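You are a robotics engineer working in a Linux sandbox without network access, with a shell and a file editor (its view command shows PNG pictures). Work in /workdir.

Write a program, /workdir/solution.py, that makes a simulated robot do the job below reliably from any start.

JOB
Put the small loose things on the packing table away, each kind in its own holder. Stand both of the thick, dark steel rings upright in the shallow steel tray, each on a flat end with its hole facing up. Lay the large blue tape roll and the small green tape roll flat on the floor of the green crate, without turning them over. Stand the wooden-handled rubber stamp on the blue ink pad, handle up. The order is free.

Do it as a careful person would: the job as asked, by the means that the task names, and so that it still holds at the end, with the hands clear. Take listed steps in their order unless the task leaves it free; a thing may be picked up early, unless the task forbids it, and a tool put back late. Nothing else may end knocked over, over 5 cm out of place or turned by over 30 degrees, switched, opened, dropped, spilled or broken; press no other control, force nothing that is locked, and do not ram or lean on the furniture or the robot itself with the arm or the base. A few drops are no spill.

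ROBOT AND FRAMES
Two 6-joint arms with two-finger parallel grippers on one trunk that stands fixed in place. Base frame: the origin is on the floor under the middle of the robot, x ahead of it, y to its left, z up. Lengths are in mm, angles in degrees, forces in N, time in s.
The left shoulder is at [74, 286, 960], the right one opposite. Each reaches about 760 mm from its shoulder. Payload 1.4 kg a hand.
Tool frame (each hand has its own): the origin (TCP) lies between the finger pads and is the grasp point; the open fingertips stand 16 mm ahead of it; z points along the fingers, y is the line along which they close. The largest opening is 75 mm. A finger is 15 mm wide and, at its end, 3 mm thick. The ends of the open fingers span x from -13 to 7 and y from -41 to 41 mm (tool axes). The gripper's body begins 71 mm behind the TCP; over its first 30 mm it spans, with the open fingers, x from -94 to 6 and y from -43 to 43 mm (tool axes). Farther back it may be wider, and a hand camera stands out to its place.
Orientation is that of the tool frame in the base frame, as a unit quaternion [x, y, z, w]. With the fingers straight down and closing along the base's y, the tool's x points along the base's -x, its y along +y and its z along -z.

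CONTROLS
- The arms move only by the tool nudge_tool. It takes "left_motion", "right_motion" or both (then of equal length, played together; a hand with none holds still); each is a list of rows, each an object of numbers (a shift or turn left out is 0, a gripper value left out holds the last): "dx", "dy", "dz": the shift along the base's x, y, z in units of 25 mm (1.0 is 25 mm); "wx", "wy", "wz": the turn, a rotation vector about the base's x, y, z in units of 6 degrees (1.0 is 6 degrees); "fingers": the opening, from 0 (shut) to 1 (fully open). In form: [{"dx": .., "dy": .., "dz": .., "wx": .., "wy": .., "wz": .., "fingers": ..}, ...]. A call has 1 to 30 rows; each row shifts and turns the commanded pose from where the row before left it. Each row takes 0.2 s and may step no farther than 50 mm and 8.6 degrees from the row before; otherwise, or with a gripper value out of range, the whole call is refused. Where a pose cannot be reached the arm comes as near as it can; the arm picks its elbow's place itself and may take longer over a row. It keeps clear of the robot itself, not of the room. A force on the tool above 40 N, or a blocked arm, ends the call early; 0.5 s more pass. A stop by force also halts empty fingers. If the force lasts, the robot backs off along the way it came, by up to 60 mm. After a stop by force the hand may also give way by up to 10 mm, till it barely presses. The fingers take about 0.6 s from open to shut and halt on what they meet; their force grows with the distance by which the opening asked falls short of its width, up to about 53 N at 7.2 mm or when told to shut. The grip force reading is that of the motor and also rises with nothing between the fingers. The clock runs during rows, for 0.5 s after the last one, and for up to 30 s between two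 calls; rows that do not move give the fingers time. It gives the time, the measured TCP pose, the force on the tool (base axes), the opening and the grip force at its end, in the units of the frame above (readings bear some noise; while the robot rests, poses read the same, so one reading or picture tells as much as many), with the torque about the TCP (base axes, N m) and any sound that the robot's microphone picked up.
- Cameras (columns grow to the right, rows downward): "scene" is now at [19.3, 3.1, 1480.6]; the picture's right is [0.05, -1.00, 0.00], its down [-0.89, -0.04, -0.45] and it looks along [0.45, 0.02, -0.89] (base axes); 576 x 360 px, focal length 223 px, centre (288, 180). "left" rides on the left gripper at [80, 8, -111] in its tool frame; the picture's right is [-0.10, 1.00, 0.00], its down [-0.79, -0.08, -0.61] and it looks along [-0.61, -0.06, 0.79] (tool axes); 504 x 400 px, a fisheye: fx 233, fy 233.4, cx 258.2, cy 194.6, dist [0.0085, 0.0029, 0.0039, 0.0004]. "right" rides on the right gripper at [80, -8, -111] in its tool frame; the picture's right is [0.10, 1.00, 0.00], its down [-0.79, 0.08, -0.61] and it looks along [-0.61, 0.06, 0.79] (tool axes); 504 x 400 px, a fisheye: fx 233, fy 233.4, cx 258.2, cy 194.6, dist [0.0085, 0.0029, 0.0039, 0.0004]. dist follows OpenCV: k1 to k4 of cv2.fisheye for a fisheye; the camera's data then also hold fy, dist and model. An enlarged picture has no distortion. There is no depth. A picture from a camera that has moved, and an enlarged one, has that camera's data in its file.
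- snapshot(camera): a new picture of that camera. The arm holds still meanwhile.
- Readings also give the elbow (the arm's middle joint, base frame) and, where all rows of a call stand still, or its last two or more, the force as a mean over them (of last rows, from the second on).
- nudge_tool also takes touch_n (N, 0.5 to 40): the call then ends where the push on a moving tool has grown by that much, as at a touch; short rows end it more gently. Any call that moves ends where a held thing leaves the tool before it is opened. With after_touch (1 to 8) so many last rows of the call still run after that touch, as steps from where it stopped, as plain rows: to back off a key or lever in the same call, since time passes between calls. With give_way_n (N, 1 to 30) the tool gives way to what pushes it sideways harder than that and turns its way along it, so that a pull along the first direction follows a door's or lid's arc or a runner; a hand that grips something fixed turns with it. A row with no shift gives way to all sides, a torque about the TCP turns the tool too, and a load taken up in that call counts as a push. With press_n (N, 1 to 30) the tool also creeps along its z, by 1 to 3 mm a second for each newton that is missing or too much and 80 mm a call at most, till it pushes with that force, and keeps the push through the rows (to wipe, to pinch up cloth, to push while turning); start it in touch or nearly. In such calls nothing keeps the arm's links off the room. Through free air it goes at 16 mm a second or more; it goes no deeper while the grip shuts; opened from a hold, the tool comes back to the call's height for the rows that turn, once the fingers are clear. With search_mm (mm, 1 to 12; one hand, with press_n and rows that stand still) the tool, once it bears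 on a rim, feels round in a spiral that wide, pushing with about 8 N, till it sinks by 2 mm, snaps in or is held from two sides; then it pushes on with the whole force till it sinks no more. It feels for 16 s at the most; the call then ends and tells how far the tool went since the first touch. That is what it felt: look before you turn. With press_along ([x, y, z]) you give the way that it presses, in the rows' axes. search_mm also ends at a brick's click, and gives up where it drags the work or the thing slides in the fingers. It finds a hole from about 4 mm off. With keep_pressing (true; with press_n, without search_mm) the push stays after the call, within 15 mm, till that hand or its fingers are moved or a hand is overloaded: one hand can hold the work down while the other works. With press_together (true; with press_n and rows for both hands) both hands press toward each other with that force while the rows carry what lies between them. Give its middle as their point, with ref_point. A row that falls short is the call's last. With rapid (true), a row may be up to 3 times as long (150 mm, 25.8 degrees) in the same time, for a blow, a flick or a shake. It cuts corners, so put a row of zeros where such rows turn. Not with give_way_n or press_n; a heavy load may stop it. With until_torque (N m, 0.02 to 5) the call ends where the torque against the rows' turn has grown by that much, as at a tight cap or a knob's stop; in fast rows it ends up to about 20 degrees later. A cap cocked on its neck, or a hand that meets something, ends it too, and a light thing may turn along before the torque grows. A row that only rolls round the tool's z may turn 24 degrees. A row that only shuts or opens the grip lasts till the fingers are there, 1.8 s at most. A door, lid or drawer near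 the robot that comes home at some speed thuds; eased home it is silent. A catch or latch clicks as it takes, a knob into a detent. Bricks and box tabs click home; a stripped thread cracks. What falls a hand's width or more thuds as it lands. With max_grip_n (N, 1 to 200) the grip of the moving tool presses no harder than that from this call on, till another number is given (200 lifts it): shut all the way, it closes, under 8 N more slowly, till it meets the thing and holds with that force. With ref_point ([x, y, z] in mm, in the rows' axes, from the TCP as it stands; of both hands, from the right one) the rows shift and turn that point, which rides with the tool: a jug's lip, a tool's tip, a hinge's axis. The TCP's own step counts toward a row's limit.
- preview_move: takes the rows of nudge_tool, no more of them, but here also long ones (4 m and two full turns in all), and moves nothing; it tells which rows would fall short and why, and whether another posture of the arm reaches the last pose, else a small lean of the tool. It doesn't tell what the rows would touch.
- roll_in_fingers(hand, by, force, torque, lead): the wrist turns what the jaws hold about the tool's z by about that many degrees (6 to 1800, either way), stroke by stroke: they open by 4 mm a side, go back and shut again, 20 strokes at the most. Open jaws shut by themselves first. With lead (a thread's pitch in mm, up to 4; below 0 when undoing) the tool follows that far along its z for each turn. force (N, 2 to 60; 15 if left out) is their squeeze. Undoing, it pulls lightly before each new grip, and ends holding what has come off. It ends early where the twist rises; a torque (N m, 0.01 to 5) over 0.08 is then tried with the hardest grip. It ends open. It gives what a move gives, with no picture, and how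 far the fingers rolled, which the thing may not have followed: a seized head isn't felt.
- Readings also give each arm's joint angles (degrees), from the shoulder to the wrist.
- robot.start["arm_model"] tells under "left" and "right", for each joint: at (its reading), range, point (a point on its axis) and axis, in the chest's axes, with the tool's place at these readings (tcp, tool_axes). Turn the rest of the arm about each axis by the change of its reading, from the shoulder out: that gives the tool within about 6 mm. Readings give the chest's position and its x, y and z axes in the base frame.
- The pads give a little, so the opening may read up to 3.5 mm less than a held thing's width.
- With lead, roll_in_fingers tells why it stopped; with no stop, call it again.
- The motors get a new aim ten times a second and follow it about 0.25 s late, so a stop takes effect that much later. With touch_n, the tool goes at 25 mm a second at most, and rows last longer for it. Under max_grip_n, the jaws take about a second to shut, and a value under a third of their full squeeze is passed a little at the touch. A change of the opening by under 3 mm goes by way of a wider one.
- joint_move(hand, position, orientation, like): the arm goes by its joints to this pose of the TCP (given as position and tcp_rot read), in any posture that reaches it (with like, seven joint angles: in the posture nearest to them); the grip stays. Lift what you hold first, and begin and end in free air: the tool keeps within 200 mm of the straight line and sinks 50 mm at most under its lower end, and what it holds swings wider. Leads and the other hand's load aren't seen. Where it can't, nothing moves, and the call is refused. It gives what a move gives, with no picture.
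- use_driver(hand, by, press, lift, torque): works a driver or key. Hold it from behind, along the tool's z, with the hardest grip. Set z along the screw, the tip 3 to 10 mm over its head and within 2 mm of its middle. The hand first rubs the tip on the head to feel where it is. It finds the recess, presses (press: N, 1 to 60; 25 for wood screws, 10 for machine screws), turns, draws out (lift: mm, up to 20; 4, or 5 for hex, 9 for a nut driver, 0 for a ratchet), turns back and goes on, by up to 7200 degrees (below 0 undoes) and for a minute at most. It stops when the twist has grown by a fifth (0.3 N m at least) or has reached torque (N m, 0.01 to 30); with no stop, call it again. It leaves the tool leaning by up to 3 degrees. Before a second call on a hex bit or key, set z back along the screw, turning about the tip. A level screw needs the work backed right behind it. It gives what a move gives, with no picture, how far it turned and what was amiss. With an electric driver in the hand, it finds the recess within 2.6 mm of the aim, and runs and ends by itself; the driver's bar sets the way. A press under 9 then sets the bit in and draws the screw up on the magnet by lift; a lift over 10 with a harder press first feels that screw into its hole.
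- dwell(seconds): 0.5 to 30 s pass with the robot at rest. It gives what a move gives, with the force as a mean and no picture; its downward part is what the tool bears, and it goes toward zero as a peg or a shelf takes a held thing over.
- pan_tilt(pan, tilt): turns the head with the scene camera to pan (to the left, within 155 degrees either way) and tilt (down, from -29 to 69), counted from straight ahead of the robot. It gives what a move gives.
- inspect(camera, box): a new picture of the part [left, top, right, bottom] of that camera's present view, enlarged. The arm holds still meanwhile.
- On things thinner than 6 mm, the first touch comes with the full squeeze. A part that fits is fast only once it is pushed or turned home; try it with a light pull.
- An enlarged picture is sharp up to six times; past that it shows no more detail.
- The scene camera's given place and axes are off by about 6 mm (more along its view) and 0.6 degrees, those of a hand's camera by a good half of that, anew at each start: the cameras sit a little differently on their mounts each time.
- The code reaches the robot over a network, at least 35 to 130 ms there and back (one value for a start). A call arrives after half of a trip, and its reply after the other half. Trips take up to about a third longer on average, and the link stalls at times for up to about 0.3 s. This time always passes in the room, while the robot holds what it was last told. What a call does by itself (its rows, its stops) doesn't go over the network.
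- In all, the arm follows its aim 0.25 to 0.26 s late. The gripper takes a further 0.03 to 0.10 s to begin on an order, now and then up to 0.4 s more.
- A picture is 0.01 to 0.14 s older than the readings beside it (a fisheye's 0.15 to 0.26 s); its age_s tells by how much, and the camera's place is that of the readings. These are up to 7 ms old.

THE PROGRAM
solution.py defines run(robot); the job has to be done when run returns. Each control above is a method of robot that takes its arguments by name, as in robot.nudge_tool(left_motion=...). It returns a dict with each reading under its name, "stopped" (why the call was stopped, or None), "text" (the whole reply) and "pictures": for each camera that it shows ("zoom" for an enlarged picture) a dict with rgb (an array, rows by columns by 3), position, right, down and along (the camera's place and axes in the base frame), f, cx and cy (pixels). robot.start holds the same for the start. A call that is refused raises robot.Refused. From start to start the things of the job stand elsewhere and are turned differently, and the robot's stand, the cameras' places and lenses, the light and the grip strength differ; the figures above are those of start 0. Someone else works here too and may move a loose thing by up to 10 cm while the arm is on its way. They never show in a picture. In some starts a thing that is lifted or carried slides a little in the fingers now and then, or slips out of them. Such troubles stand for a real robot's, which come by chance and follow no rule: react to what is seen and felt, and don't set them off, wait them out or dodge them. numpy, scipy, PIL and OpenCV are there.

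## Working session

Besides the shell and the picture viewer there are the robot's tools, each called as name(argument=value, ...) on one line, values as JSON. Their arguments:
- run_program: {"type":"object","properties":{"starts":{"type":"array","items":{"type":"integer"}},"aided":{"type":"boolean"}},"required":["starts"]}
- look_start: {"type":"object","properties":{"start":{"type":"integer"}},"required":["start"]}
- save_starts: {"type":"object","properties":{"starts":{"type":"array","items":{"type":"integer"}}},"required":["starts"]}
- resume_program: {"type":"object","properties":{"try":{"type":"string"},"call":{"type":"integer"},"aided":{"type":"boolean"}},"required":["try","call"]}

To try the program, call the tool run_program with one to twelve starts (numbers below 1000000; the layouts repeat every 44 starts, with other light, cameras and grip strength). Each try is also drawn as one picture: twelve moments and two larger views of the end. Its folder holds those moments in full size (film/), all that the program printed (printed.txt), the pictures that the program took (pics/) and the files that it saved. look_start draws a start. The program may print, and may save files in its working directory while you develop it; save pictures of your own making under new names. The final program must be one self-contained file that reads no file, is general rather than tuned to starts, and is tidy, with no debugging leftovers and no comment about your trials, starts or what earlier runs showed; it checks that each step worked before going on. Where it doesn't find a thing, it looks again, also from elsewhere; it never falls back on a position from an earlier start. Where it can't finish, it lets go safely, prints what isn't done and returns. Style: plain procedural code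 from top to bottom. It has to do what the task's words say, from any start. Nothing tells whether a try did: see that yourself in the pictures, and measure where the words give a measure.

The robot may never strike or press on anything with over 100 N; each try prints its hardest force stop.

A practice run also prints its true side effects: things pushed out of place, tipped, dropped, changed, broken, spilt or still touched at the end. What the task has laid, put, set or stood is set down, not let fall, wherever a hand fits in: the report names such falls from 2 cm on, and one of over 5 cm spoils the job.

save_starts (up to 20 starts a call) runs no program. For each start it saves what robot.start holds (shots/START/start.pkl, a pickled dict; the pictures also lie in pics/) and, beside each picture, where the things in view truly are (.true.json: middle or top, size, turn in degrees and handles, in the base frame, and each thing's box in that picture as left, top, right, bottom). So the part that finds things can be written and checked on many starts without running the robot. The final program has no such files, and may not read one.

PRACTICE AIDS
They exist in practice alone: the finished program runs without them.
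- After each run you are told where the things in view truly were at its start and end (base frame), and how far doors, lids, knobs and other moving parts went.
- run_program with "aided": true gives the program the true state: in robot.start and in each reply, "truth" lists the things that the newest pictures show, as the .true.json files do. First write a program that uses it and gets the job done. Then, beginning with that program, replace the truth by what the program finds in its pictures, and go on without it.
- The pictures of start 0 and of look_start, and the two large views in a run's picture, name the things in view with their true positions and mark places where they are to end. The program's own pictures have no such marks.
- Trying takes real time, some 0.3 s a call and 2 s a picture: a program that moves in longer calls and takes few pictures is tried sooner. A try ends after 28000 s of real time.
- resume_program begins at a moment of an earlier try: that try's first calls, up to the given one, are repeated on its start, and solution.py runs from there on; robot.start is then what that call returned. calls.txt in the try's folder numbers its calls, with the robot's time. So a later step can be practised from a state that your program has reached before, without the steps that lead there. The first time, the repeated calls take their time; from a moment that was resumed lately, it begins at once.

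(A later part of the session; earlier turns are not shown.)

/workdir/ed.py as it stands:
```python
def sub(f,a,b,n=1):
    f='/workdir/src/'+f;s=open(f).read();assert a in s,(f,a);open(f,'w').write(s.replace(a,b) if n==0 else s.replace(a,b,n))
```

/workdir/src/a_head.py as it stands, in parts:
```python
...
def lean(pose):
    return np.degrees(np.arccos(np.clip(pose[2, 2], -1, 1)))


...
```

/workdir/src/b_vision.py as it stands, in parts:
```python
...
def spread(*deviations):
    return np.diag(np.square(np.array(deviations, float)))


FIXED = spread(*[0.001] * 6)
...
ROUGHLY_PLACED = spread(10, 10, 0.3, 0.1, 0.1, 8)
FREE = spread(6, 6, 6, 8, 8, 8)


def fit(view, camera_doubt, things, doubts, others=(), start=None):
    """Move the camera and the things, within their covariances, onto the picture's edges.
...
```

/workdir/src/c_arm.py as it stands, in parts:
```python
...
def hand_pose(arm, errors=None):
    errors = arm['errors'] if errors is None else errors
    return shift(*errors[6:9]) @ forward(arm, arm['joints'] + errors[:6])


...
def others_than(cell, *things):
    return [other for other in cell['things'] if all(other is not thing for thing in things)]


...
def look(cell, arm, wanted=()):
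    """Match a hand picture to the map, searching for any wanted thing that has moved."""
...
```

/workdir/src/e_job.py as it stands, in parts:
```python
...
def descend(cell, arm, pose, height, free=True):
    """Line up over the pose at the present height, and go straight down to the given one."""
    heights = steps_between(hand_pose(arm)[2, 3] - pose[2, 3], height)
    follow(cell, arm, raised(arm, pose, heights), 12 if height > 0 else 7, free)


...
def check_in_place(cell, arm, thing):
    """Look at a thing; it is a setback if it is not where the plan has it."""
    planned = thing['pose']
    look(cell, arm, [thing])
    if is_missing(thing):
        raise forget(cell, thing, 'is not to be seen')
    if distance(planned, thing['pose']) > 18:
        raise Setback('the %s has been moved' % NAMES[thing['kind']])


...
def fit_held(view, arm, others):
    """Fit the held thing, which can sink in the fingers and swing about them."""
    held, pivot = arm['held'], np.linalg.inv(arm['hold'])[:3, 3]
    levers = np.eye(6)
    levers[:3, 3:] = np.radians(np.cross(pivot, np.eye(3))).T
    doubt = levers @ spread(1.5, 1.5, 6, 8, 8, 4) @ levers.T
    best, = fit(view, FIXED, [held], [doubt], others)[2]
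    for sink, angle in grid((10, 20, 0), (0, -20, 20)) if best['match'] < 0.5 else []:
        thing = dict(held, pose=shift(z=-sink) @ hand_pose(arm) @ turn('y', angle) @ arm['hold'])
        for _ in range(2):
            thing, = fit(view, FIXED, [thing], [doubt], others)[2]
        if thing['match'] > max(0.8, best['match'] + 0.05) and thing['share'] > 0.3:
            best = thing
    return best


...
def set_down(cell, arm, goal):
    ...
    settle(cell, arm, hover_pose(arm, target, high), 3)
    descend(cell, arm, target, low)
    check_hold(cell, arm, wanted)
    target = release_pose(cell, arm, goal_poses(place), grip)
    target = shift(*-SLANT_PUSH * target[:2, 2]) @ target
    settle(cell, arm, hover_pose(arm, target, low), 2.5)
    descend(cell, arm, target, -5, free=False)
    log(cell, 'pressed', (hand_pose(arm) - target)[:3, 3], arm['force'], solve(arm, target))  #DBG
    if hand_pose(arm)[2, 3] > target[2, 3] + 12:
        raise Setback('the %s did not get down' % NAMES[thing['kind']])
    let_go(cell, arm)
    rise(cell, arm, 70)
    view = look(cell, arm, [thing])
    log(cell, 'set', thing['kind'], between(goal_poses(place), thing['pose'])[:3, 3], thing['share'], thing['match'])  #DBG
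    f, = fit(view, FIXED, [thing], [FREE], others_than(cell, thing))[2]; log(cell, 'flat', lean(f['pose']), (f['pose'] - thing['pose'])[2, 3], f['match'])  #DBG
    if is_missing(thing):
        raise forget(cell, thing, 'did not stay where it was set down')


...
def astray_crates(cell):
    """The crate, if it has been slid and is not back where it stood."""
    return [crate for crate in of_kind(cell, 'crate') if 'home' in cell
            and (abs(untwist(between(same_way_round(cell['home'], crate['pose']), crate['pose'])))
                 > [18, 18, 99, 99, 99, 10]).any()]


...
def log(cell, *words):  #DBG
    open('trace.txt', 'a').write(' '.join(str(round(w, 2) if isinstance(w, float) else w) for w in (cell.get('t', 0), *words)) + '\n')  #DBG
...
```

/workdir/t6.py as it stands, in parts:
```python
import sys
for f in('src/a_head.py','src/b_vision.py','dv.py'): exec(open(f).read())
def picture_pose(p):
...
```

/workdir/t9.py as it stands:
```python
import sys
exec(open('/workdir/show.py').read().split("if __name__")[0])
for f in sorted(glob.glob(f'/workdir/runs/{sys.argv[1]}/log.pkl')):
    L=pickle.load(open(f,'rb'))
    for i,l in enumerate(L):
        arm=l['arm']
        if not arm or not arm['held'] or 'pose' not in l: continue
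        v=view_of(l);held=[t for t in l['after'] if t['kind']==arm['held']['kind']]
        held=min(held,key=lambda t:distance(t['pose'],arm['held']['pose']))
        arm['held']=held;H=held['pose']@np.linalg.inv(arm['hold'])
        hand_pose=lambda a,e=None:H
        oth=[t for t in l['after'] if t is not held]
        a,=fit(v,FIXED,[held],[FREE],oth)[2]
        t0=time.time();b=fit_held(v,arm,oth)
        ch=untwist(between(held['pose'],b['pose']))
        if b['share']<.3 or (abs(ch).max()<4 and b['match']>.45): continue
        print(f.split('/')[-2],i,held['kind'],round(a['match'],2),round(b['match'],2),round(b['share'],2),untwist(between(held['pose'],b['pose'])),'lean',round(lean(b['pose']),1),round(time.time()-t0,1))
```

```bash
cd /workdir && grep -h -E " (SLIDE|slid|crate) " runs/01[89]*/trace.txt | grep -v look | cut -c1-170 | head -90
```

```text
217.5 SLIDE [640.6 -63. ] 89.24 [495.1 -53.9] 4.72 [-25.1  94.  120.8]
217.5 GRASP crate right [546.3 -86.9 870.8] (array([ 17.1,  58.9,  45.1,  63.4,  51.8, -69.3]), np.float64(19.088973273119677), np.float64(24.605401782980046))
249.5 slid 17.7 [-1.1 -4.2  1.7  0.2 -0.   0.3] [ 5.1  0.6 -0.1]
254.8 crate [ 1.1 -4.   0.   0.   0.  -0.5]
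254.8 CARRY blue crate 5.61
292.0 CARRY green crate 6.96
338.7 SLIDE [499.7 -58.2] 87.77 [639.4 -62.3] 4.38 [-25.1  94.  120.8]
338.7 GRASP crate right [404.8 -79.7 870.8] (array([ 24.4,  24. , 104.4,  32.5,  54.5, -59. ]), np.float64(152.86786736287115), np.float64(50.62076991528231))
369.6 slid 17.7 [-0.6  3.5 -0.7 -0.3  0.  -0.3] [-8.7 -1.3 -1.1]
374.6 crate [0.9 3.8 0.  0.  0.  0.4]
239.3 SLIDE [ 734.  -136.1] 175.68 [ 528.9 -110. ] 5.4 [ 67.1  94.  120.8]
239.3 GRASP crate right [ 660.  -224.8  870.8] (array([ 9.4, 54.1, 57.3, 30.1, 99.8, 13.1]), np.float64(35.955689598316496), np.float64(43.2855369513148))
261.2 slid 17.7 [-2.2  0.3  2.4  0.5 -0.1  0.7] [ 4.5  0.5 -0.6]
266.2 crate [-4.   2.6  0.   0.   0.  -1. ]
266.2 CARRY blue crate 11.6
310.4 CARRY green crate 2.45
349.2 SLIDE [ 530.5 -113.5] 175.96 [ 734.8 -135.9] 5.37 [ 67.1  94.  120.8]
349.2 GRASP crate right [ 456.9 -202.6  870.8] (array([ 18.3,  12.5, 123.1,   7.9, 104.3,  19.8]), np.float64(215.3048418336798), np.float64(31.9068460308945))
366.9 slid 17.7 [ 1.1  2.8 -3.2 -0.8 -0.2 -0.9] [-12.3  -1.9   0.6]
371.5 crate [ 5.5 -4.3  0.   0.   0.   1.6]
146.9 CARRY blue crate 16.14
185.5 CARRY green crate 7.9
134.2 CARRY blue crate 17.1
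185.7 CARRY green crate 7.23
147.0 CARRY blue crate 18.19
192.2 CARRY green crate 9.38
199.9 SLIDE [689.2  56.2] -0.07 [540.6  46.4] 3.63 [-141.    -9.7  120. ]
199.9 GRASP crate left [548.2  46.8 870. ] (array([ 17.4,  57.9,  51. ,  50.6,  42.9, -61.4]), np.float64(26.205379945049913), np.float64(37.024835378471394))
229.1 slid 17.8 [-1.2  5.7  0.7 -0.3 -0.1 -0.4] [ 5.1 -0.8 -0.3]
234.3 crate [ 6.  -0.8  0.   0.   0.   0.8]
234.3 CARRY blue crate 9.27
283.9 CARRY green crate 6.64
328.7 SLIDE [546.6  47. ] 0.58 [686.9  55.9] 3.71 [-141.    -9.7  120. ]
328.7 GRASP crate left [405.7  35.9 870. ] (array([ 25.5,  25.3, 107.5,  18.6,  45.9, -50.3]), np.float64(161.12913151214502), np.float64(43.88752931206186))
349.5 slid 17.8 [-1.1 -3.1  1.7  0.6  0.1  0.5] [-8.4  0.5 -1. ]
354.0 crate [-3.1 -3.3  0.   0.   0.  -0.7]
180.1 SLIDE [681.7   5.4] 169.49 [546.9 -60.8] 2.72 [ 87.7  94.  121.5]
180.1 GRASP crate right [578.2 -71.1 871.5] (array([ 27. ,  55.5,  49.6,  47.8, 106.9,  33.5]), np.float64(25.950842683708345), np.float64(35.55541481885944))
206.5 slid 17.7 [ 3.  -2.2  0.4 -0.1  0.1 -0.4] [ 4.5  2.6 -0.6]
211.1 crate [3.  3.3 0.  0.  0.  0.1]
211.1 CARRY blue crate 8.65
253.2 CARRY green crate 13.02
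302.2 SLIDE [543.9 -63.5] 169.21 [682.7   5.7] 2.76 [ 87.7  94.  121.5]
302.2 GRASP crate right [ 440.1 -139.4  871.5] (array([ 27.3,  19. , 108.2,  26. , 106.7,  34. ]), np.float64(166.0924856146558), np.float64(46.778571575035045))
321.2 slid 17.7 [-0.7  0.7 -1.   0.1 -0.1  0.2] [-8.2 -4.3 -2.3]
326.6 crate [-0.6 -0.6  0.   0.   0.   0.2]
129.8 SLIDE [659.3 -57.1] 67.94 [576.  -91.2] 1.76 [-87.2  94.  122.1]
129.8 GRASP crate right [ 539.4 -102.6  872.1] (array([ 20. ,  49.9,  57.1,  55. ,  74.1, -46.5]), np.float64(37.19824874173969), np.float64(33.03488496008635))
154.1 slid 17.8 [ 0.2 -0.8  2.4  0.   0.1  0. ] [ 4.6  2.5 -0.1]
158.6 crate [ 1.8  0.2  0.   0.   0.  -0.2]
158.6 CARRY blue crate 9.61
199.5 CARRY green crate 5.95
244.4 SLIDE [578.2 -86.3] 67.92 [655.5 -56.8] 1.65 [-87.2  94.  122.1]
244.4 GRASP crate right [ 458.3 -131.8  872.1] (array([ 20.3,  28. ,  92.7,  40.9,  74. , -45.7]), np.float64(116.18677904251467), np.float64(47.10908626685722))
265.1 slid 17.8 [ 0.7 -0.9 -0.2  0.  -0.1 -0.2] [-6.8 -2.6 -2.7]
269.5 crate [-0.5 -1.   0.   0.   0.  -0.2]
139.6 CARRY blue crate 16.34
175.8 CARRY blue crate 16.3
217.3 CARRY green crate 10.18
239.8 SLIDE [567.1  72.9] 89.47 [507.1  71.2] 1.83 [  2.7  94.  122.6]
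239.8 GRASP crate left [473.1  76.5 872.6] (array([ 31. ,  47.9,  60.2,  64.5,  81. , -57.4]), np.float64(42.19803492273945), np.float64(23.51224287941828))
261.4 slid 17.8 [ 1.   4.6 -0.7 -0.8  0.  -0.3] [ 5.3 -3.  -0.2]
265.9 crate [ 2.3 -6.6  0.   0.   0.   0.3]
265.9 CARRY green crate 1.66
310.7 SLIDE [512.3  75. ] 90.0 [567.5  74. ] 1.66 [  2.7  94.  122.6]
310.7 GRASP crate left [418.3  77.7 872.6] (array([ 34.2,  35.8,  80.5,  55.8,  81.4, -53.7]), np.float64(84.4303871716138), np.float64(32.20258725105993))
326.9 slid 17.8 [ 1.8 -3.2 -0.9  0.3 -0.  -0.2] [-7.8  2.6 -1.2]
331.9 crate [ 2.1  4.1  0.   0.   0.  -0.2]
131.4 CARRY blue crate 15.51
209.0 CARRY blue crate 15.4
238.2 CARRY blue crate 15.3
284.9 CARRY green crate 6.9
214.4 SLIDE [735.8 -47. ] -2.42 [557.2 -44.1] 5.33 [-88.1 -94.  120.8]
214.4 GRASP crate right [ 643.8 -137.2  870.8] (array([ 18.2,  54.1,  56.8,  30.8, 102. ,  16.7]), np.float64(36.30502460892865), np.float64(42.77235741315618))
240.8 slid 17.7 [-1.1 -1.   1.6  0.2 -0.4  0.7] [4.2 2.  0. ]
245.8 crate [ 3.1 -4.9  0.   0.   0.  -0.9]
245.8 CARRY blue crate 9.1
287.8 CARRY green crate 17.72
333.8 SLIDE [559.9 -49.9] -3.83 [736.5 -46.9] 5.16 [-88.1 -94.  120.8]
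333.8 GRASP crate right [ 465.7 -137.8  870.8] (array([ 26.8,  17.6, 115.3,  10.1, 108. ,  25.4]), np.float64(191.3004093868326), np.float64(39.72163737142455))
364.7 slid 17.7 [ 0.5  3.8 -2.8 -0.3 -0.1 -0.5] [-0.4 -0.1  1. ]
369.2 crate [-3.5  6.1  0.   0.   0.   1. ]
194.4 SLIDE [625.4 -22. ] 174.08 [507.3 -24.1] 1.7 [141.   17.2 122.1]
194.4 GRASP crate right [483.4 -24.6 872.1] (array([ 32.8,  52.5,  53.3,  61.9,  74.9, -52.7]), np.float64(30.59377904703166), np.float64(26.12113276742845))
222.3 slid 17.9 [ 0.8 -4.3  0.4  0.2  0.1  0.5] [ 5.2  2.9 -0.3]
227.0 crate [-5.   2.3  0.   0.   0.  -0.4]
227.0 CARRY blue crate 8.5
275.9 CARRY green crate 5.9
313.3 SLIDE [513.7 -27.4] 173.3 [626.1 -22.2] 1.89 [141.   17.2 122.1]
313.3 GRASP crate right [371.7 -28.1 872.1] (array([ 40.6,  28.8,  92.8,  43.9,  76.9, -43.6]), np.float64(118.51211321175629), np.float64(44.117943366271206))
```

```bash
cd /workdir && for f in runs/01[89]*/trace.txt; do grep -E " (CARRY|pressed|set) " $f | cut -c1-110 | awk -v f=$f '/CARRY/{k=$3" "$4} /pressed/{print substr(f,6,12), k, $0}' ; done | sed 's/(array.*//' | sort -k2,2 | awk '{print}' | head -140
```

```text
018_start19/ blue None 174.9 pressed [0.8 0.2 0.2] [-1.  -0.5  4.4] 
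018_start19/ blue crate 287.3 pressed [ 2.9  0.6 -0.9] [2.8 1.5 3. ] 
018_start20/ blue None 192.9 pressed [ 1.8 -0.4  0.9] [-1.3 -0.4  4.1] 
018_start20/ blue crate 306.2 pressed [ 1.5  1.7 -1.5] [3.3 2.5 2.1] 
018_start22/ blue crate 181.1 pressed [3.4 1.  1.7] [-2.4 -1.3  2.6] 
018_start23/ blue crate 181.3 pressed [ 2.6 -1.7 -0.3] [0.1 0.6 1.9] 
018_start24/ blue crate 188.1 pressed [ 4.  -2.8  2.8] [ 0.6 -0.7  1.6] 
018_start25/ blue None 195.0 pressed [ 1.3 -0.2  0.3] [ 0.  -0.5  4.3] 
018_start25/ blue crate 279.4 pressed [ 2.  -0.2 -1.4] [-0.7 -1.   1.6] 
018_start26/ blue None 175.2 pressed [-0.1  2.3  0.3] [-0.5  0.1  5.3] 
018_start26/ blue crate 249.0 pressed [ 1.3  0.7 -2.4] [3.7 2.9 3.3] 
018_start27/ blue crate 195.4 pressed [-0.5 -0.7 -1.8] [6.9 3.3 1.9] 
018_start28/ blue crate 212.8 pressed [ 1.7 -0.7  0.2] [ 0.1 -0.2  1.4] 
018_start29/ blue crate 163.4 pressed [11.2  2.5 18.9] [-3.3 -1.2  4.7] 
018_start29/ blue crate 177.7 pressed [ 8.8  5.6 20. ] [-2.1 -2.1  5.8] 
018_start29/ blue crate 190.7 pressed [ 8.1  6.3 18.7] [-3.3 -1.5  5.3] 
018_start29/ blue crate 280.7 pressed [1.3 0.9 2.6] [-4.5 -1.8  2.4] 
018_start30/ blue None 209.7 pressed [ 0.6 -1.1  0.4] [-2.   0.1  4.4] 
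018_start30/ blue crate 283.5 pressed [ 1.8  2.  -0.3] [0.  0.  1.8] 
018_start31/ blue None 190.2 pressed [ 0.7 -0.5  0.3] [ 1.8 -0.7  2.7] 
018_start31/ blue crate 271.3 pressed [ 0.8 -1.6  1. ] [ 5.  -3.4  3.5] 
019_start102 blue None 228.0 pressed [1.9 0.5 1.4] [0. 0. 5.] 
019_start102 blue crate 298.3 pressed [ 7.5  2.9 12.5] [-0.2  0.3  3.8] 
019_start102 blue crate 314.8 pressed [ 1.9 -0.8  1.6] [ 0.4 -0.5  4. ] 
019_start102 blue crate 363.4 pressed [0.5 0.4 1. ] [-4.3 -2.2  0.3] 
019_start108 blue None 202.5 pressed [0.8 0.3 0.1] [-0.1  0.7  5.3] 
019_start108 blue crate 317.4 pressed [ 2.   1.8 -1.4] [-1.5 -0.9  1.7] 
019_start117 blue crate 159.6 pressed [3.3 2.  4.9] [2.1 0.7 2.6] 
019_start32/ blue crate 176.7 pressed [1.5 0.9 0.6] [2.2 1.1 1.8] 
019_start33/ blue None 205.6 pressed [ 0.6 -0.   1. ] [ 0.8 -0.3  2. ] 
019_start33/ blue crate 282.2 pressed [1.5 0.7 1. ] [-0.6  0.4  1.6] 
019_start34/ blue crate 229.6 pressed [6.5 3.4 8.7] [-7.2 -3.4  2.7] 
019_start35/ blue None 196.4 pressed [ 0.8 -0.1  1.1] [0.9 0.2 2.5] 
019_start35/ blue crate 266.9 pressed [4.  1.2 0.3] [ 0.1 -0.3  1.9] 
019_start36/ blue None 178.2 pressed [-0.9  0.4  1.7] [-2.6  3.4  4.3] 
019_start36/ blue crate 242.1 pressed [ 1.4 -1.9  2.1] [0.1 0.  1.5] 
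019_start37/ blue crate 176.4 pressed [0.6 0.4 0.1] [-1.3 -0.5  2.4] 
019_start38/ blue None 166.7 pressed [0.4 1.4 0.5] [-2.5 -1.3  7.7] 
019_start38/ blue crate 247.7 pressed [ 1.6 -3.8 -0.5] [ 1.3 -1.3  2.2] 
019_start39/ blue None 175.4 pressed [-0.   0.9  1.1] [-0.3  0.   4.5] 
019_start39/ blue crate 249.5 pressed [ 3.6 -2.8  5.8] [-1.6  0.4  1.6] 
019_start92/ blue None 208.9 pressed [0.8 0.7 1.8] [-2.  -0.4  5.6] 
019_start92/ blue crate 281.3 pressed [ 0.4 -1.  -0.8] [-0.1  0.6  2.1] 
018_start19/ bush tray 138.5 pressed [ 2.5 -0.2  0.5] [-1.6  0.6  0. ] 
018_start19/ bush tray 97.0 pressed [ 1.7 -0.2  1.5] [-0.7  0.6  1. ] 
018_start20/ bush tray 112.1 pressed [ 2.9 -0.7  1.3] [-4.9  0.   0.8] 
018_start20/ bush tray 149.5 pressed [ 1.1 -0.5  1. ] [-5.7  0.8 -0.5] 
018_start22/ bush tray 107.5 pressed [ 0.7 -0.4  2.2] [-1.   0.5  3. ] 
018_start22/ bush tray 142.6 pressed [ 0.9 -1.   2.9] [ 0.  -1.   2.3] 
018_start23/ bush tray 130.0 pressed [4.1 0.2 2.1] [-0.1  0.2 -0.1] 
018_start23/ bush tray 91.7 pressed [ 0.4  0.4 -0.1] [4.3 0.5 1.8] 
018_start24/ bush tray 103.5 pressed [3.3 1.9 5.3] [6.4 1.  2.3] 
018_start24/ bush tray 141.8 pressed [ 2.6 -0.4  1.2] [5.  1.4 0. ] 
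018_start25/ bush tray 109.4 pressed [1.  0.2 2.4] [ 0.1 -0.6  2.3] 
018_start25/ bush tray 151.3 pressed [ 2.1 -1.6  1.2] [-3.9 -0.4  0.3] 
018_start26/ bush tray 104.3 pressed [ 0.1 -0.6  2.3] [2.1 0.4 3. ] 
018_start26/ bush tray 140.4 pressed [2.9 0.4 2.7] [3.9 0.5 0.5] 
018_start27/ bush tray 125.7 pressed [ 0.3 -0.6  1.1] [-0.1 -0.1  3.4] 
018_start27/ bush tray 96.0 pressed [ 0.1 -1.   3. ] [-0.4  0.   3.1] 
018_start28/ bush tray 101.9 pressed [ 0.7 -0.7  3.1] [-1.1  0.   2. ] 
018_start28/ bush tray 135.1 pressed [1.3 0.9 2.7] [2.4 1.2 2.4] 
018_start29/ bush tray 126.9 pressed [1.9 0.2 4.4] [ 2.3 -0.5  2.3] 
018_start29/ bush tray 93.0 pressed [1.2 0.5 2.3] [-1.6  0.3  4.6] 
018_start30/ bush tray 134.3 pressed [ 2.4 -0.8  0.9] [1.1 0.  0.2] 
018_start30/ bush tray 97.2 pressed [ 2.5 -1.6  2.3] [-2.5 -0.3  0.7] 
018_start31/ bush tray 102.2 pressed [ 1.4 -0.1  2.8] [-0.6  0.5  1.4] 
018_start31/ bush tray 140.7 pressed [-0.6  0.5  4.3] [0.5 0.3 2.9] 
019_start102 bush tray 111.8 pressed [ 0.3 -0.6  1.8] [-3.6 -0.3 -1.4] 
019_start102 bush tray 153.7 pressed [-1.6  0.2  1. ] [-6.4  2.4 -1.1] 
019_start108 bush tray 115.5 pressed [ 3.6 -1.9  7.4] [ 0.1 -0.4 -1. ] 
019_start108 bush tray 157.3 pressed [1.5 0.1 3.1] [-2.   0.8 -1.3] 
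019_start117 bush tray 124.2 pressed [ 0.3 -0.4  3.4] [-0.4  0.   2.7] 
019_start117 bush tray 91.9 pressed [ 1.2 -0.6  2.1] [-0.5  0.5  4.1] 
019_start32/ bush tray 103.2 pressed [0.1 0.4 2.2] [-1.2  0.5  5.8] 
019_start32/ bush tray 137.1 pressed [3.2 1.  2.2] [-1.8 -0.1  0.8] 
019_start33/ bush tray 117.8 pressed [0.9 0.3 1.6] [-1.   0.6 -0.8] 
019_start33/ bush tray 159.3 pressed [ 2.3 -0.2  6.5] [-0.4  0.2 -0.6] 
019_start34/ bush tray 109.2 pressed [ 1.3 -0.7  4. ] [-2.1  0.3  2.4] 
019_start34/ bush tray 143.5 pressed [0.8 0.4 3.6] [ 0.9 -0.4  1.3] 
019_start35/ bush tray 115.9 pressed [ 2.5 -0.9  2.9] [1.1 0.  0.9] 
019_start35/ bush tray 154.2 pressed [ 1.5 -1.   2.5] [1.  0.6 1.5] 
019_start36/ bush tray 138.4 pressed [ 0.9 -0.6  3.3] [1.  0.7 2.4] 
019_start36/ bush tray 98.0 pressed [1.3 0.4 2.4] [ 0.  -0.4  1.4] 
019_start37/ bush tray 136.2 pressed [0.8 0.3 0.4] [ 4.9 -0.3  1.8] 
019_start37/ bush tray 96.7 pressed [ 0.8 -0.6  7.2] [11.2 -1.2  5.3] 
019_start38/ bush tray 130.0 pressed [0.6 0.7 3.2] [ 0.  -0.6  3.2] 
019_start38/ bush tray 94.9 pressed [ 2.2 -0.2  3.3] [5.4 0.3 2.2] 
019_start39/ bush tray 105.2 pressed [ 2.  -1.6  4.2] [-1.2  1.1  2.5] 
019_start39/ bush tray 142.2 pressed [ 1.  -1.7  2.6] [ 0.  -0.4  2.6] 
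019_start92/ bush tray 117.2 pressed [ 2.4 -1.1  1.6] [-1.8  0.   0.6] 
019_start92/ bush tray 162.3 pressed [ 3.9 -0.3  4.4] [ 1.1 -0.4 -0.1] 
018_start19/ green None 213.2 pressed [ 0.1 -0.4 -0. ] [-0.5  0.5  6. ] 
018_start19/ green crate 334.4 pressed [ 3.4 -1.2  3.7] [ 0.7 -0.1  2.3] 
018_start20/ green None 234.9 pressed [ 1.5 -1.  -0. ] [ 0.9 -0.3  3.8] 
018_start20/ green crate 345.2 pressed [2.8 1.7 0.2] [-1.2  0.2  0.1] 
018_start22/ green crate 221.4 pressed [3.1 0.4 3.6] [ 0.3 -0.7  1.8] 
018_start23/ green crate 219.0 pressed [ 2.4  0.1 -0.6] [ 2.9 -1.6  2.1] 
018_start24/ green crate 226.2 pressed [ 4.1 -2.   2.4] [ 1.8 -1.   2.8] 
018_start25/ green crate 324.6 pressed [ 4.5 -2.9  1.9] [ 0.8 -0.3  1.5] 
018_start26/ green crate 297.1 pressed [-4.3 -2.4 -1.9] [4.2 1.8 1.5] 
018_start27/ green crate 240.2 pressed [ 0.8  1.3 -0.6] [ 1.6  1.  -0.4] 
018_start28/ green crate 306.2 pressed [ 1.7 -0.4 -0.3] [-0.4  0.1  1.2] 
018_start29/ green crate 324.9 pressed [ 3.6  1.9 -1.2] [1.6 0.7 3.2] 
018_start30/ green crate 329.9 pressed [ 1.6  0.3 -0.3] [-5.4  5.2  0.4] 
018_start31/ green crate 309.0 pressed [ 1.3 -0.7  0.6] [-1.4  0.2  1.9] 
019_start102 green None 416.0 pressed [ 2.1 -0.4 -0.3] [-1.5  0.5  3.8] 
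019_start102 green crate 448.9 pressed [-1.1 -1.2 -0.2] [-2.4 -1.6  2.8] 
019_start108 green None 246.5 pressed [ 3.1 -0.6  0.9] [0.6 0.8 4.6] 
019_start108 green crate 356.3 pressed [ 2.7  0.4 -1.4] [-1.6 -1.1  3.1] 
019_start117 green crate 198.4 pressed [ 3.1  0.6 -0. ] [-1.  -0.3  1.8] 
019_start32/ green crate 216.8 pressed [2.3 1.  4.1] [-0.9  0.3  1.4] 
019_start33/ green crate 327.3 pressed [ 2.2 -0.3  1. ] [0.1 1.  1.3] 
019_start34/ green crate 278.9 pressed [ 1.  -1.1 -1.7] [ 2.  -1.2  1.1] 
019_start35/ green crate 311.4 pressed [ 0.5  1.1 -0.5] [ 0.2 -0.8  2.5] 
019_start36/ green crate 285.5 pressed [ 1.3 -1.8  0.9] [-1.2  1.3  0.9] 
019_start37/ green crate 218.3 pressed [0.4 1.  0.3] [-2.8 -1.4  2. ] 
019_start38/ green crate 289.9 pressed [ 2.7 -0.6 -1.1] [-3.8  2.7  1.2] 
019_start39/ green crate 304.3 pressed [ 1.9  2.7 -0.8] [-0.1 -0.5  1.5] 
019_start92/ green crate 323.0 pressed [0.1 0.3 0.1] [-0.1  0.5  1.8] 
018_start19/ stamp pad 61.2 pressed [ 2.5 -0.5 -0.1] [ 2.6 -0.4  3. ] 
018_start20/ stamp pad 66.3 pressed [ 1.3  0.3 -1.6] [-0.5 -0.4  1. ] 
018_start22/ stamp pad 68.5 pressed [ 2.6 -1.7  4.4] [ 0.9 -0.3  1.2] 
018_start23/ stamp pad 56.1 pressed [ 2.5 -0.7  0.5] [0.7 0.5 2.2] 
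018_start24/ stamp pad 61.9 pressed [2.  0.2 2.5] [-3.2  0.1  1.8] 
018_start25/ stamp pad 63.5 pressed [6.1 0.5 3.8] [8.6 1.  3.6] 
018_start26/ stamp pad 64.6 pressed [ 2.2 -0.2  1.9] [4.1 0.  4.5] 
018_start27/ stamp pad 60.7 pressed [0.2 0.1 4.9] [2.  1.3 6.8] 
018_start28/ stamp pad 61.1 pressed [ 1.1 -0.8  1.9] [0.  0.5 1.7] 
018_start29/ stamp pad 59.4 pressed [0.7 0.8 5.8] [ 4.  -1.7  5.6] 
018_start30/ stamp pad 58.0 pressed [ 2.3 -0.3  1. ] [-3.2  0.8  2.3] 
018_start31/ stamp pad 59.6 pressed [3.8 0.8 3.1] [ 1.4 -0.8  4.4] 
019_start102 stamp pad 67.2 pressed [ 0.  -0.6 -0.1] [-4.   1.5  0.5] 
019_start108 stamp pad 69.6 pressed [ 2.4 -1.1  8.3] [ 0.1 -0.6  1.8] 
019_start117 stamp pad 60.3 pressed [ 1.7 -0.3  2.7] [ 4.6 -0.8  4.7] 
019_start32/ stamp pad 69.1 pressed [ 2.8 -0.4  2.7] [-0.9 -0.2  2.6] 
019_start33/ stamp pad 67.7 pressed [1.1 0.6 0.3] [1.4 0.2 1. ] 
019_start34/ stamp pad 58.9 pressed [ 0.8 -1.1  5.4] [ 2.1 -0.7  8.1] 
019_start35/ stamp pad 73.8 pressed [ 1.9 -2.3  4.4] [0.7 0.8 1.1] 
019_start36/ stamp pad 58.0 pressed [1.6 1.1 1.7] [ 1.8 -0.2  5.2] 
019_start37/ stamp pad 57.9 pressed [1.2 0.7 0.4] [-0.2  1.   4.5] 
```

```bash
cd /workdir && cat > tmp/e1.py <<'EOF'
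import sys; sys.path.insert(0,'/workdir')
from ed import sub
sub('e_job.py', "spread(1.5, 1.5, 6, 8, 8, 4)", "spread(2.5, 2.5, 6, 8, 8, 4)")
sub('e_job.py', """    if hand_pose(arm)[2, 3] > target[2, 3] + 12:
        raise""", """    short = hand_pose(arm)[2, 3] - target[2, 3]
    if short > 6:
        descend(cell, arm, target, -5 - min(short, 10), free=False)
        log(cell, 'again', (hand_pose(arm) - target)[:3, 3], arm['force'])  #DBG
    if hand_pose(arm)[2, 3] > target[2, 3] + 12:
        raise""")
sub('e_job.py', "> [18, 18, 99, 99, 99, 10])", "> [12, 12, 99, 99, 99, 8])")
sub('b_vision.py', "FREE = spread(6, 6, 6, 8, 8, 8)\n", "FREE = spread(6, 6, 6, 8, 8, 8)  #DBG\n")
sub('e_job.py', """    view = look(cell, arm, [thing])
    log(cell, 'set',""", """    look(cell, arm, [thing])
    log(cell, 'set',""")
sub('e_job.py', """    f, = fit(view, FIXED, [thing], [FREE], others_than(cell, thing))[2]; log(cell, 'flat', lean(f['pose']), (f['pose'] - thing['pose'])[2, 3], f['match'])  #DBG
""", "")
EOF
python3 tmp/e1.py && python3 build.py && OMP_NUM_THREADS=1 python3 t9.py "01[89]_*" 2>&1 | tail -70
```

```text
1527 lines
018_start19 38 blue 1.0 1.0 0.6 [ 6.2  1.6  0.3 -1.7  1.4 -5.4] lean 4.3 0.0
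018_start20 38 blue 0.98 1.0 0.69 [-5.3  0.   0.4 -0.4  0.4  3.6] lean 1.0 0.0
018_start22 22 blue 0.98 1.0 0.68 [ 2.4  5.4 -1.6 -1.   4.9  5.3] lean 5.4 0.0
018_start25 32 blue 0.97 0.95 0.68 [ 2.7 -6.2  0.1  0.3  1.1 -5.1] lean 5.2 0.0
018_start26 32 blue 0.98 0.97 0.69 [ 4.8  3.4 -0.2 -0.1  0.8  4.6] lean 0.4 0.0
018_start27 11 bush 0.27 0.17 0.79 [ 1.9 -0.4  6.2  1.4 -4.9 -0.2] lean 5.1 0.3
018_start27 26 blue 1.0 1.0 0.64 [ 4.1  4.8  1.1 -0.7 -0.4 -5. ] lean 6.1 0.0
018_start29 22 blue 0.22 1.0 0.77 [ -3.7  -1.8 -20.3  -0.8   0.1   2.4] lean 2.4 0.2
018_start29 23 blue 0.1 0.97 0.77 [ -3.6  -1.8 -20.2  -0.7   0.    2.8] lean 0.7 0.2
018_start29 24 blue 0.2 1.0 0.77 [ -4.2  -1.5 -19.8  -0.5   2.1   2.5] lean 2.3 0.2
018_start29 25 blue 0.22 1.0 0.77 [ -4.1  -1.6 -19.7  -0.5   2.1   2.4] lean 1.9 0.2
018_start29 26 blue 0.22 1.0 0.77 [ -4.2  -1.5 -19.7  -0.5   2.3   2.7] lean 3.6 0.2
018_start29 27 blue 0.22 1.0 0.77 [ -4.2  -1.6 -19.7  -0.5   2.3   2.5] lean 1.5 0.2
018_start29 35 blue 1.0 1.0 0.67 [-0.6 -1.7 -1.1  1.8 -5.   2.2] lean 6.4 0.0
018_start30 35 blue 0.93 0.95 0.68 [ 4.1  4.9 -0.4  0.6  1.9  5. ] lean 2.2 0.0
018_start31 22 blue 1.0 1.0 0.7 [ 2.6 -8.5 -0.1  0.   0.7 -6.4] lean 0.9 0.0
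018_start31 32 blue 0.95 1.0 0.68 [ 2.1 -5.8  1.   0.8  0.7 -4.8] lean 3.5 0.0
019_start102 25 blue 1.0 1.0 0.75 [ -1.8  -1.3 -15.4   1.3  -0.8  -2.1] lean 2.2 0.0
019_start102 35 blue 1.0 1.0 0.69 [ 2.3 -0.8 -6.6  5.2 -9.4  1.5] lean 10.3 0.0
019_start102 36 blue 0.94 0.94 0.7 [ 0.7  1.5  0.8  4.1 -1.7  0.1] lean 14.2 0.0
019_start102 37 blue 1.0 1.0 0.73 [ 0.7  0.8 -7.9  1.1 -1.2 -0.2] lean 3.2 0.0
019_start102 44 blue 0.81 0.83 0.68 [-4.6 -4.8  2.1  2.4  0.3  5.2] lean 2.3 0.0
019_start102 50 green 0.42 0.34 0.82 [-1.3 -0.3 -4.  -5.1  3.4  0.4] lean 6.0 0.2
019_start102 51 green 0.5 0.35 0.83 [-1.7 -0.6 -4.6 -3.4  5.5  0.1] lean 6.3 0.2
019_start102 56 green 0.91 0.91 0.79 [-0.6 -0.5 -5.5 -0.6  1.9 -0.2] lean 2.1 0.0
019_start108 28 green 1.0 1.0 0.83 [-0.7 -0.3 -8.7  0.7 -0.1  0.1] lean 0.9 0.0
019_start108 38 blue 1.0 1.0 0.67 [-7.  -0.1  0.9 -0.7  0.2  4.8] lean 0.7 0.0
019_start32 4 stamp 0.84 0.66 0.74 [-2.1  6.6  2.5  5.2  0.5 -0.5] lean 5.8 0.0
019_start33 16 bush 0.94 0.94 0.84 [-0.3 -0.1 -4.2  0.  -0.6 -0. ] lean 1.9 0.0
019_start33 23 blue 0.95 0.95 0.72 [-1.7 -1.8  0.1 -4.9  4.1 -0.3] lean 6.9 0.0
019_start33 32 blue 0.95 0.96 0.65 [-1.8 -1.4 -4.2 -2.4 13.3 -1.7] lean 8.2 0.0
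019_start35 32 blue 0.95 0.95 0.66 [-1.9  8.8  0.5 -1.2  0.2  6.9] lean 9.3 0.0
019_start36 32 blue 1.0 0.96 0.62 [-3.8 -6.6  0.2 -0.1 -1.7  5.8] lean 9.5 0.0
019_start37 10 bush 0.34 0.81 0.9 [ 2.  -1.3 -9.6 -6.  -7.2  0.2] lean 9.4 0.3
019_start37 11 bush 0.3 0.3 0.87 [-0.2 -2.  -0.4 -2.6  1.2 -0. ] lean 10.8 0.3
019_start37 16 bush 1.0 1.0 0.8 [-0.1  0.2 -5.   0.1 -0.7  0.1] lean 0.7 0.0
019_start38 32 blue 1.0 0.98 0.7 [-7.2 -3.2 -0.5  0.7  0.2 -5.7] lean 2.7 0.0
019_start39 11 bush 0.23 0.23 0.85 [-0.8 -1.7  0.  -3.2  1.8 -0. ] lean 4.8 0.2
019_start39 32 blue 0.98 1.0 0.68 [-0.2  1.6 -0.5 -2.2 -4.6 -1.8] lean 11.7 0.0
019_start39 38 green 0.31 0.45 0.81 [ 0.2  0.5 -0.3  0.7  0.   0.1] lean 8.2 0.2
019_start92 32 blue 1.0 1.0 0.64 [ 9.3  2.6  6.5  0.2 -0.1 -7.3] lean 8.6 0.0
```

```bash
cd /workdir && python3 -c "
import random
random.seed(5)
L=list(range(40))*3
random.shuffle(L)
S=[44*random.randint(5,20000)+l for l in L]
for i in range(0,120,12): print(S[i:i+12])
" | tee tmp/seeds.txt
```

```text
[491501, 739702, 523054, 213913, 490358, 397695, 786216, 132996, 450698, 456974, 441648, 256115]
[112963, 214860, 446191, 697746, 233075, 70189, 116931, 866230, 769433, 585453, 46103, 342419]
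[856566, 495936, 360968, 657199, 608313, 210148, 80530, 47414, 711849, 482032, 298733, 188481]
[813467, 191645, 596861, 153967, 243590, 626766, 537992, 215402, 84934, 606673, 425275, 203800]
[653535, 244301, 753141, 654136, 704024, 458270, 690907, 395328, 419808, 677954, 582389, 211448]
[162502, 543780, 766906, 258854, 720142, 488231, 259938, 128734, 709404, 392848, 743009, 790460]
[725201, 521170, 91189, 513051, 847246, 49714, 440968, 524172, 806624, 405124, 700460, 382091]
[423869, 490521, 257774, 837417, 16919, 684059, 788844, 361663, 470097, 394830, 667689, 416649]
[721629, 514324, 501801, 395096, 498483, 589130, 504920, 248870, 648723, 525435, 482259, 747271]
[204765, 763403, 239827, 286619, 522185, 688319, 408020, 113893, 600913, 247954, 837704, 744871]
```

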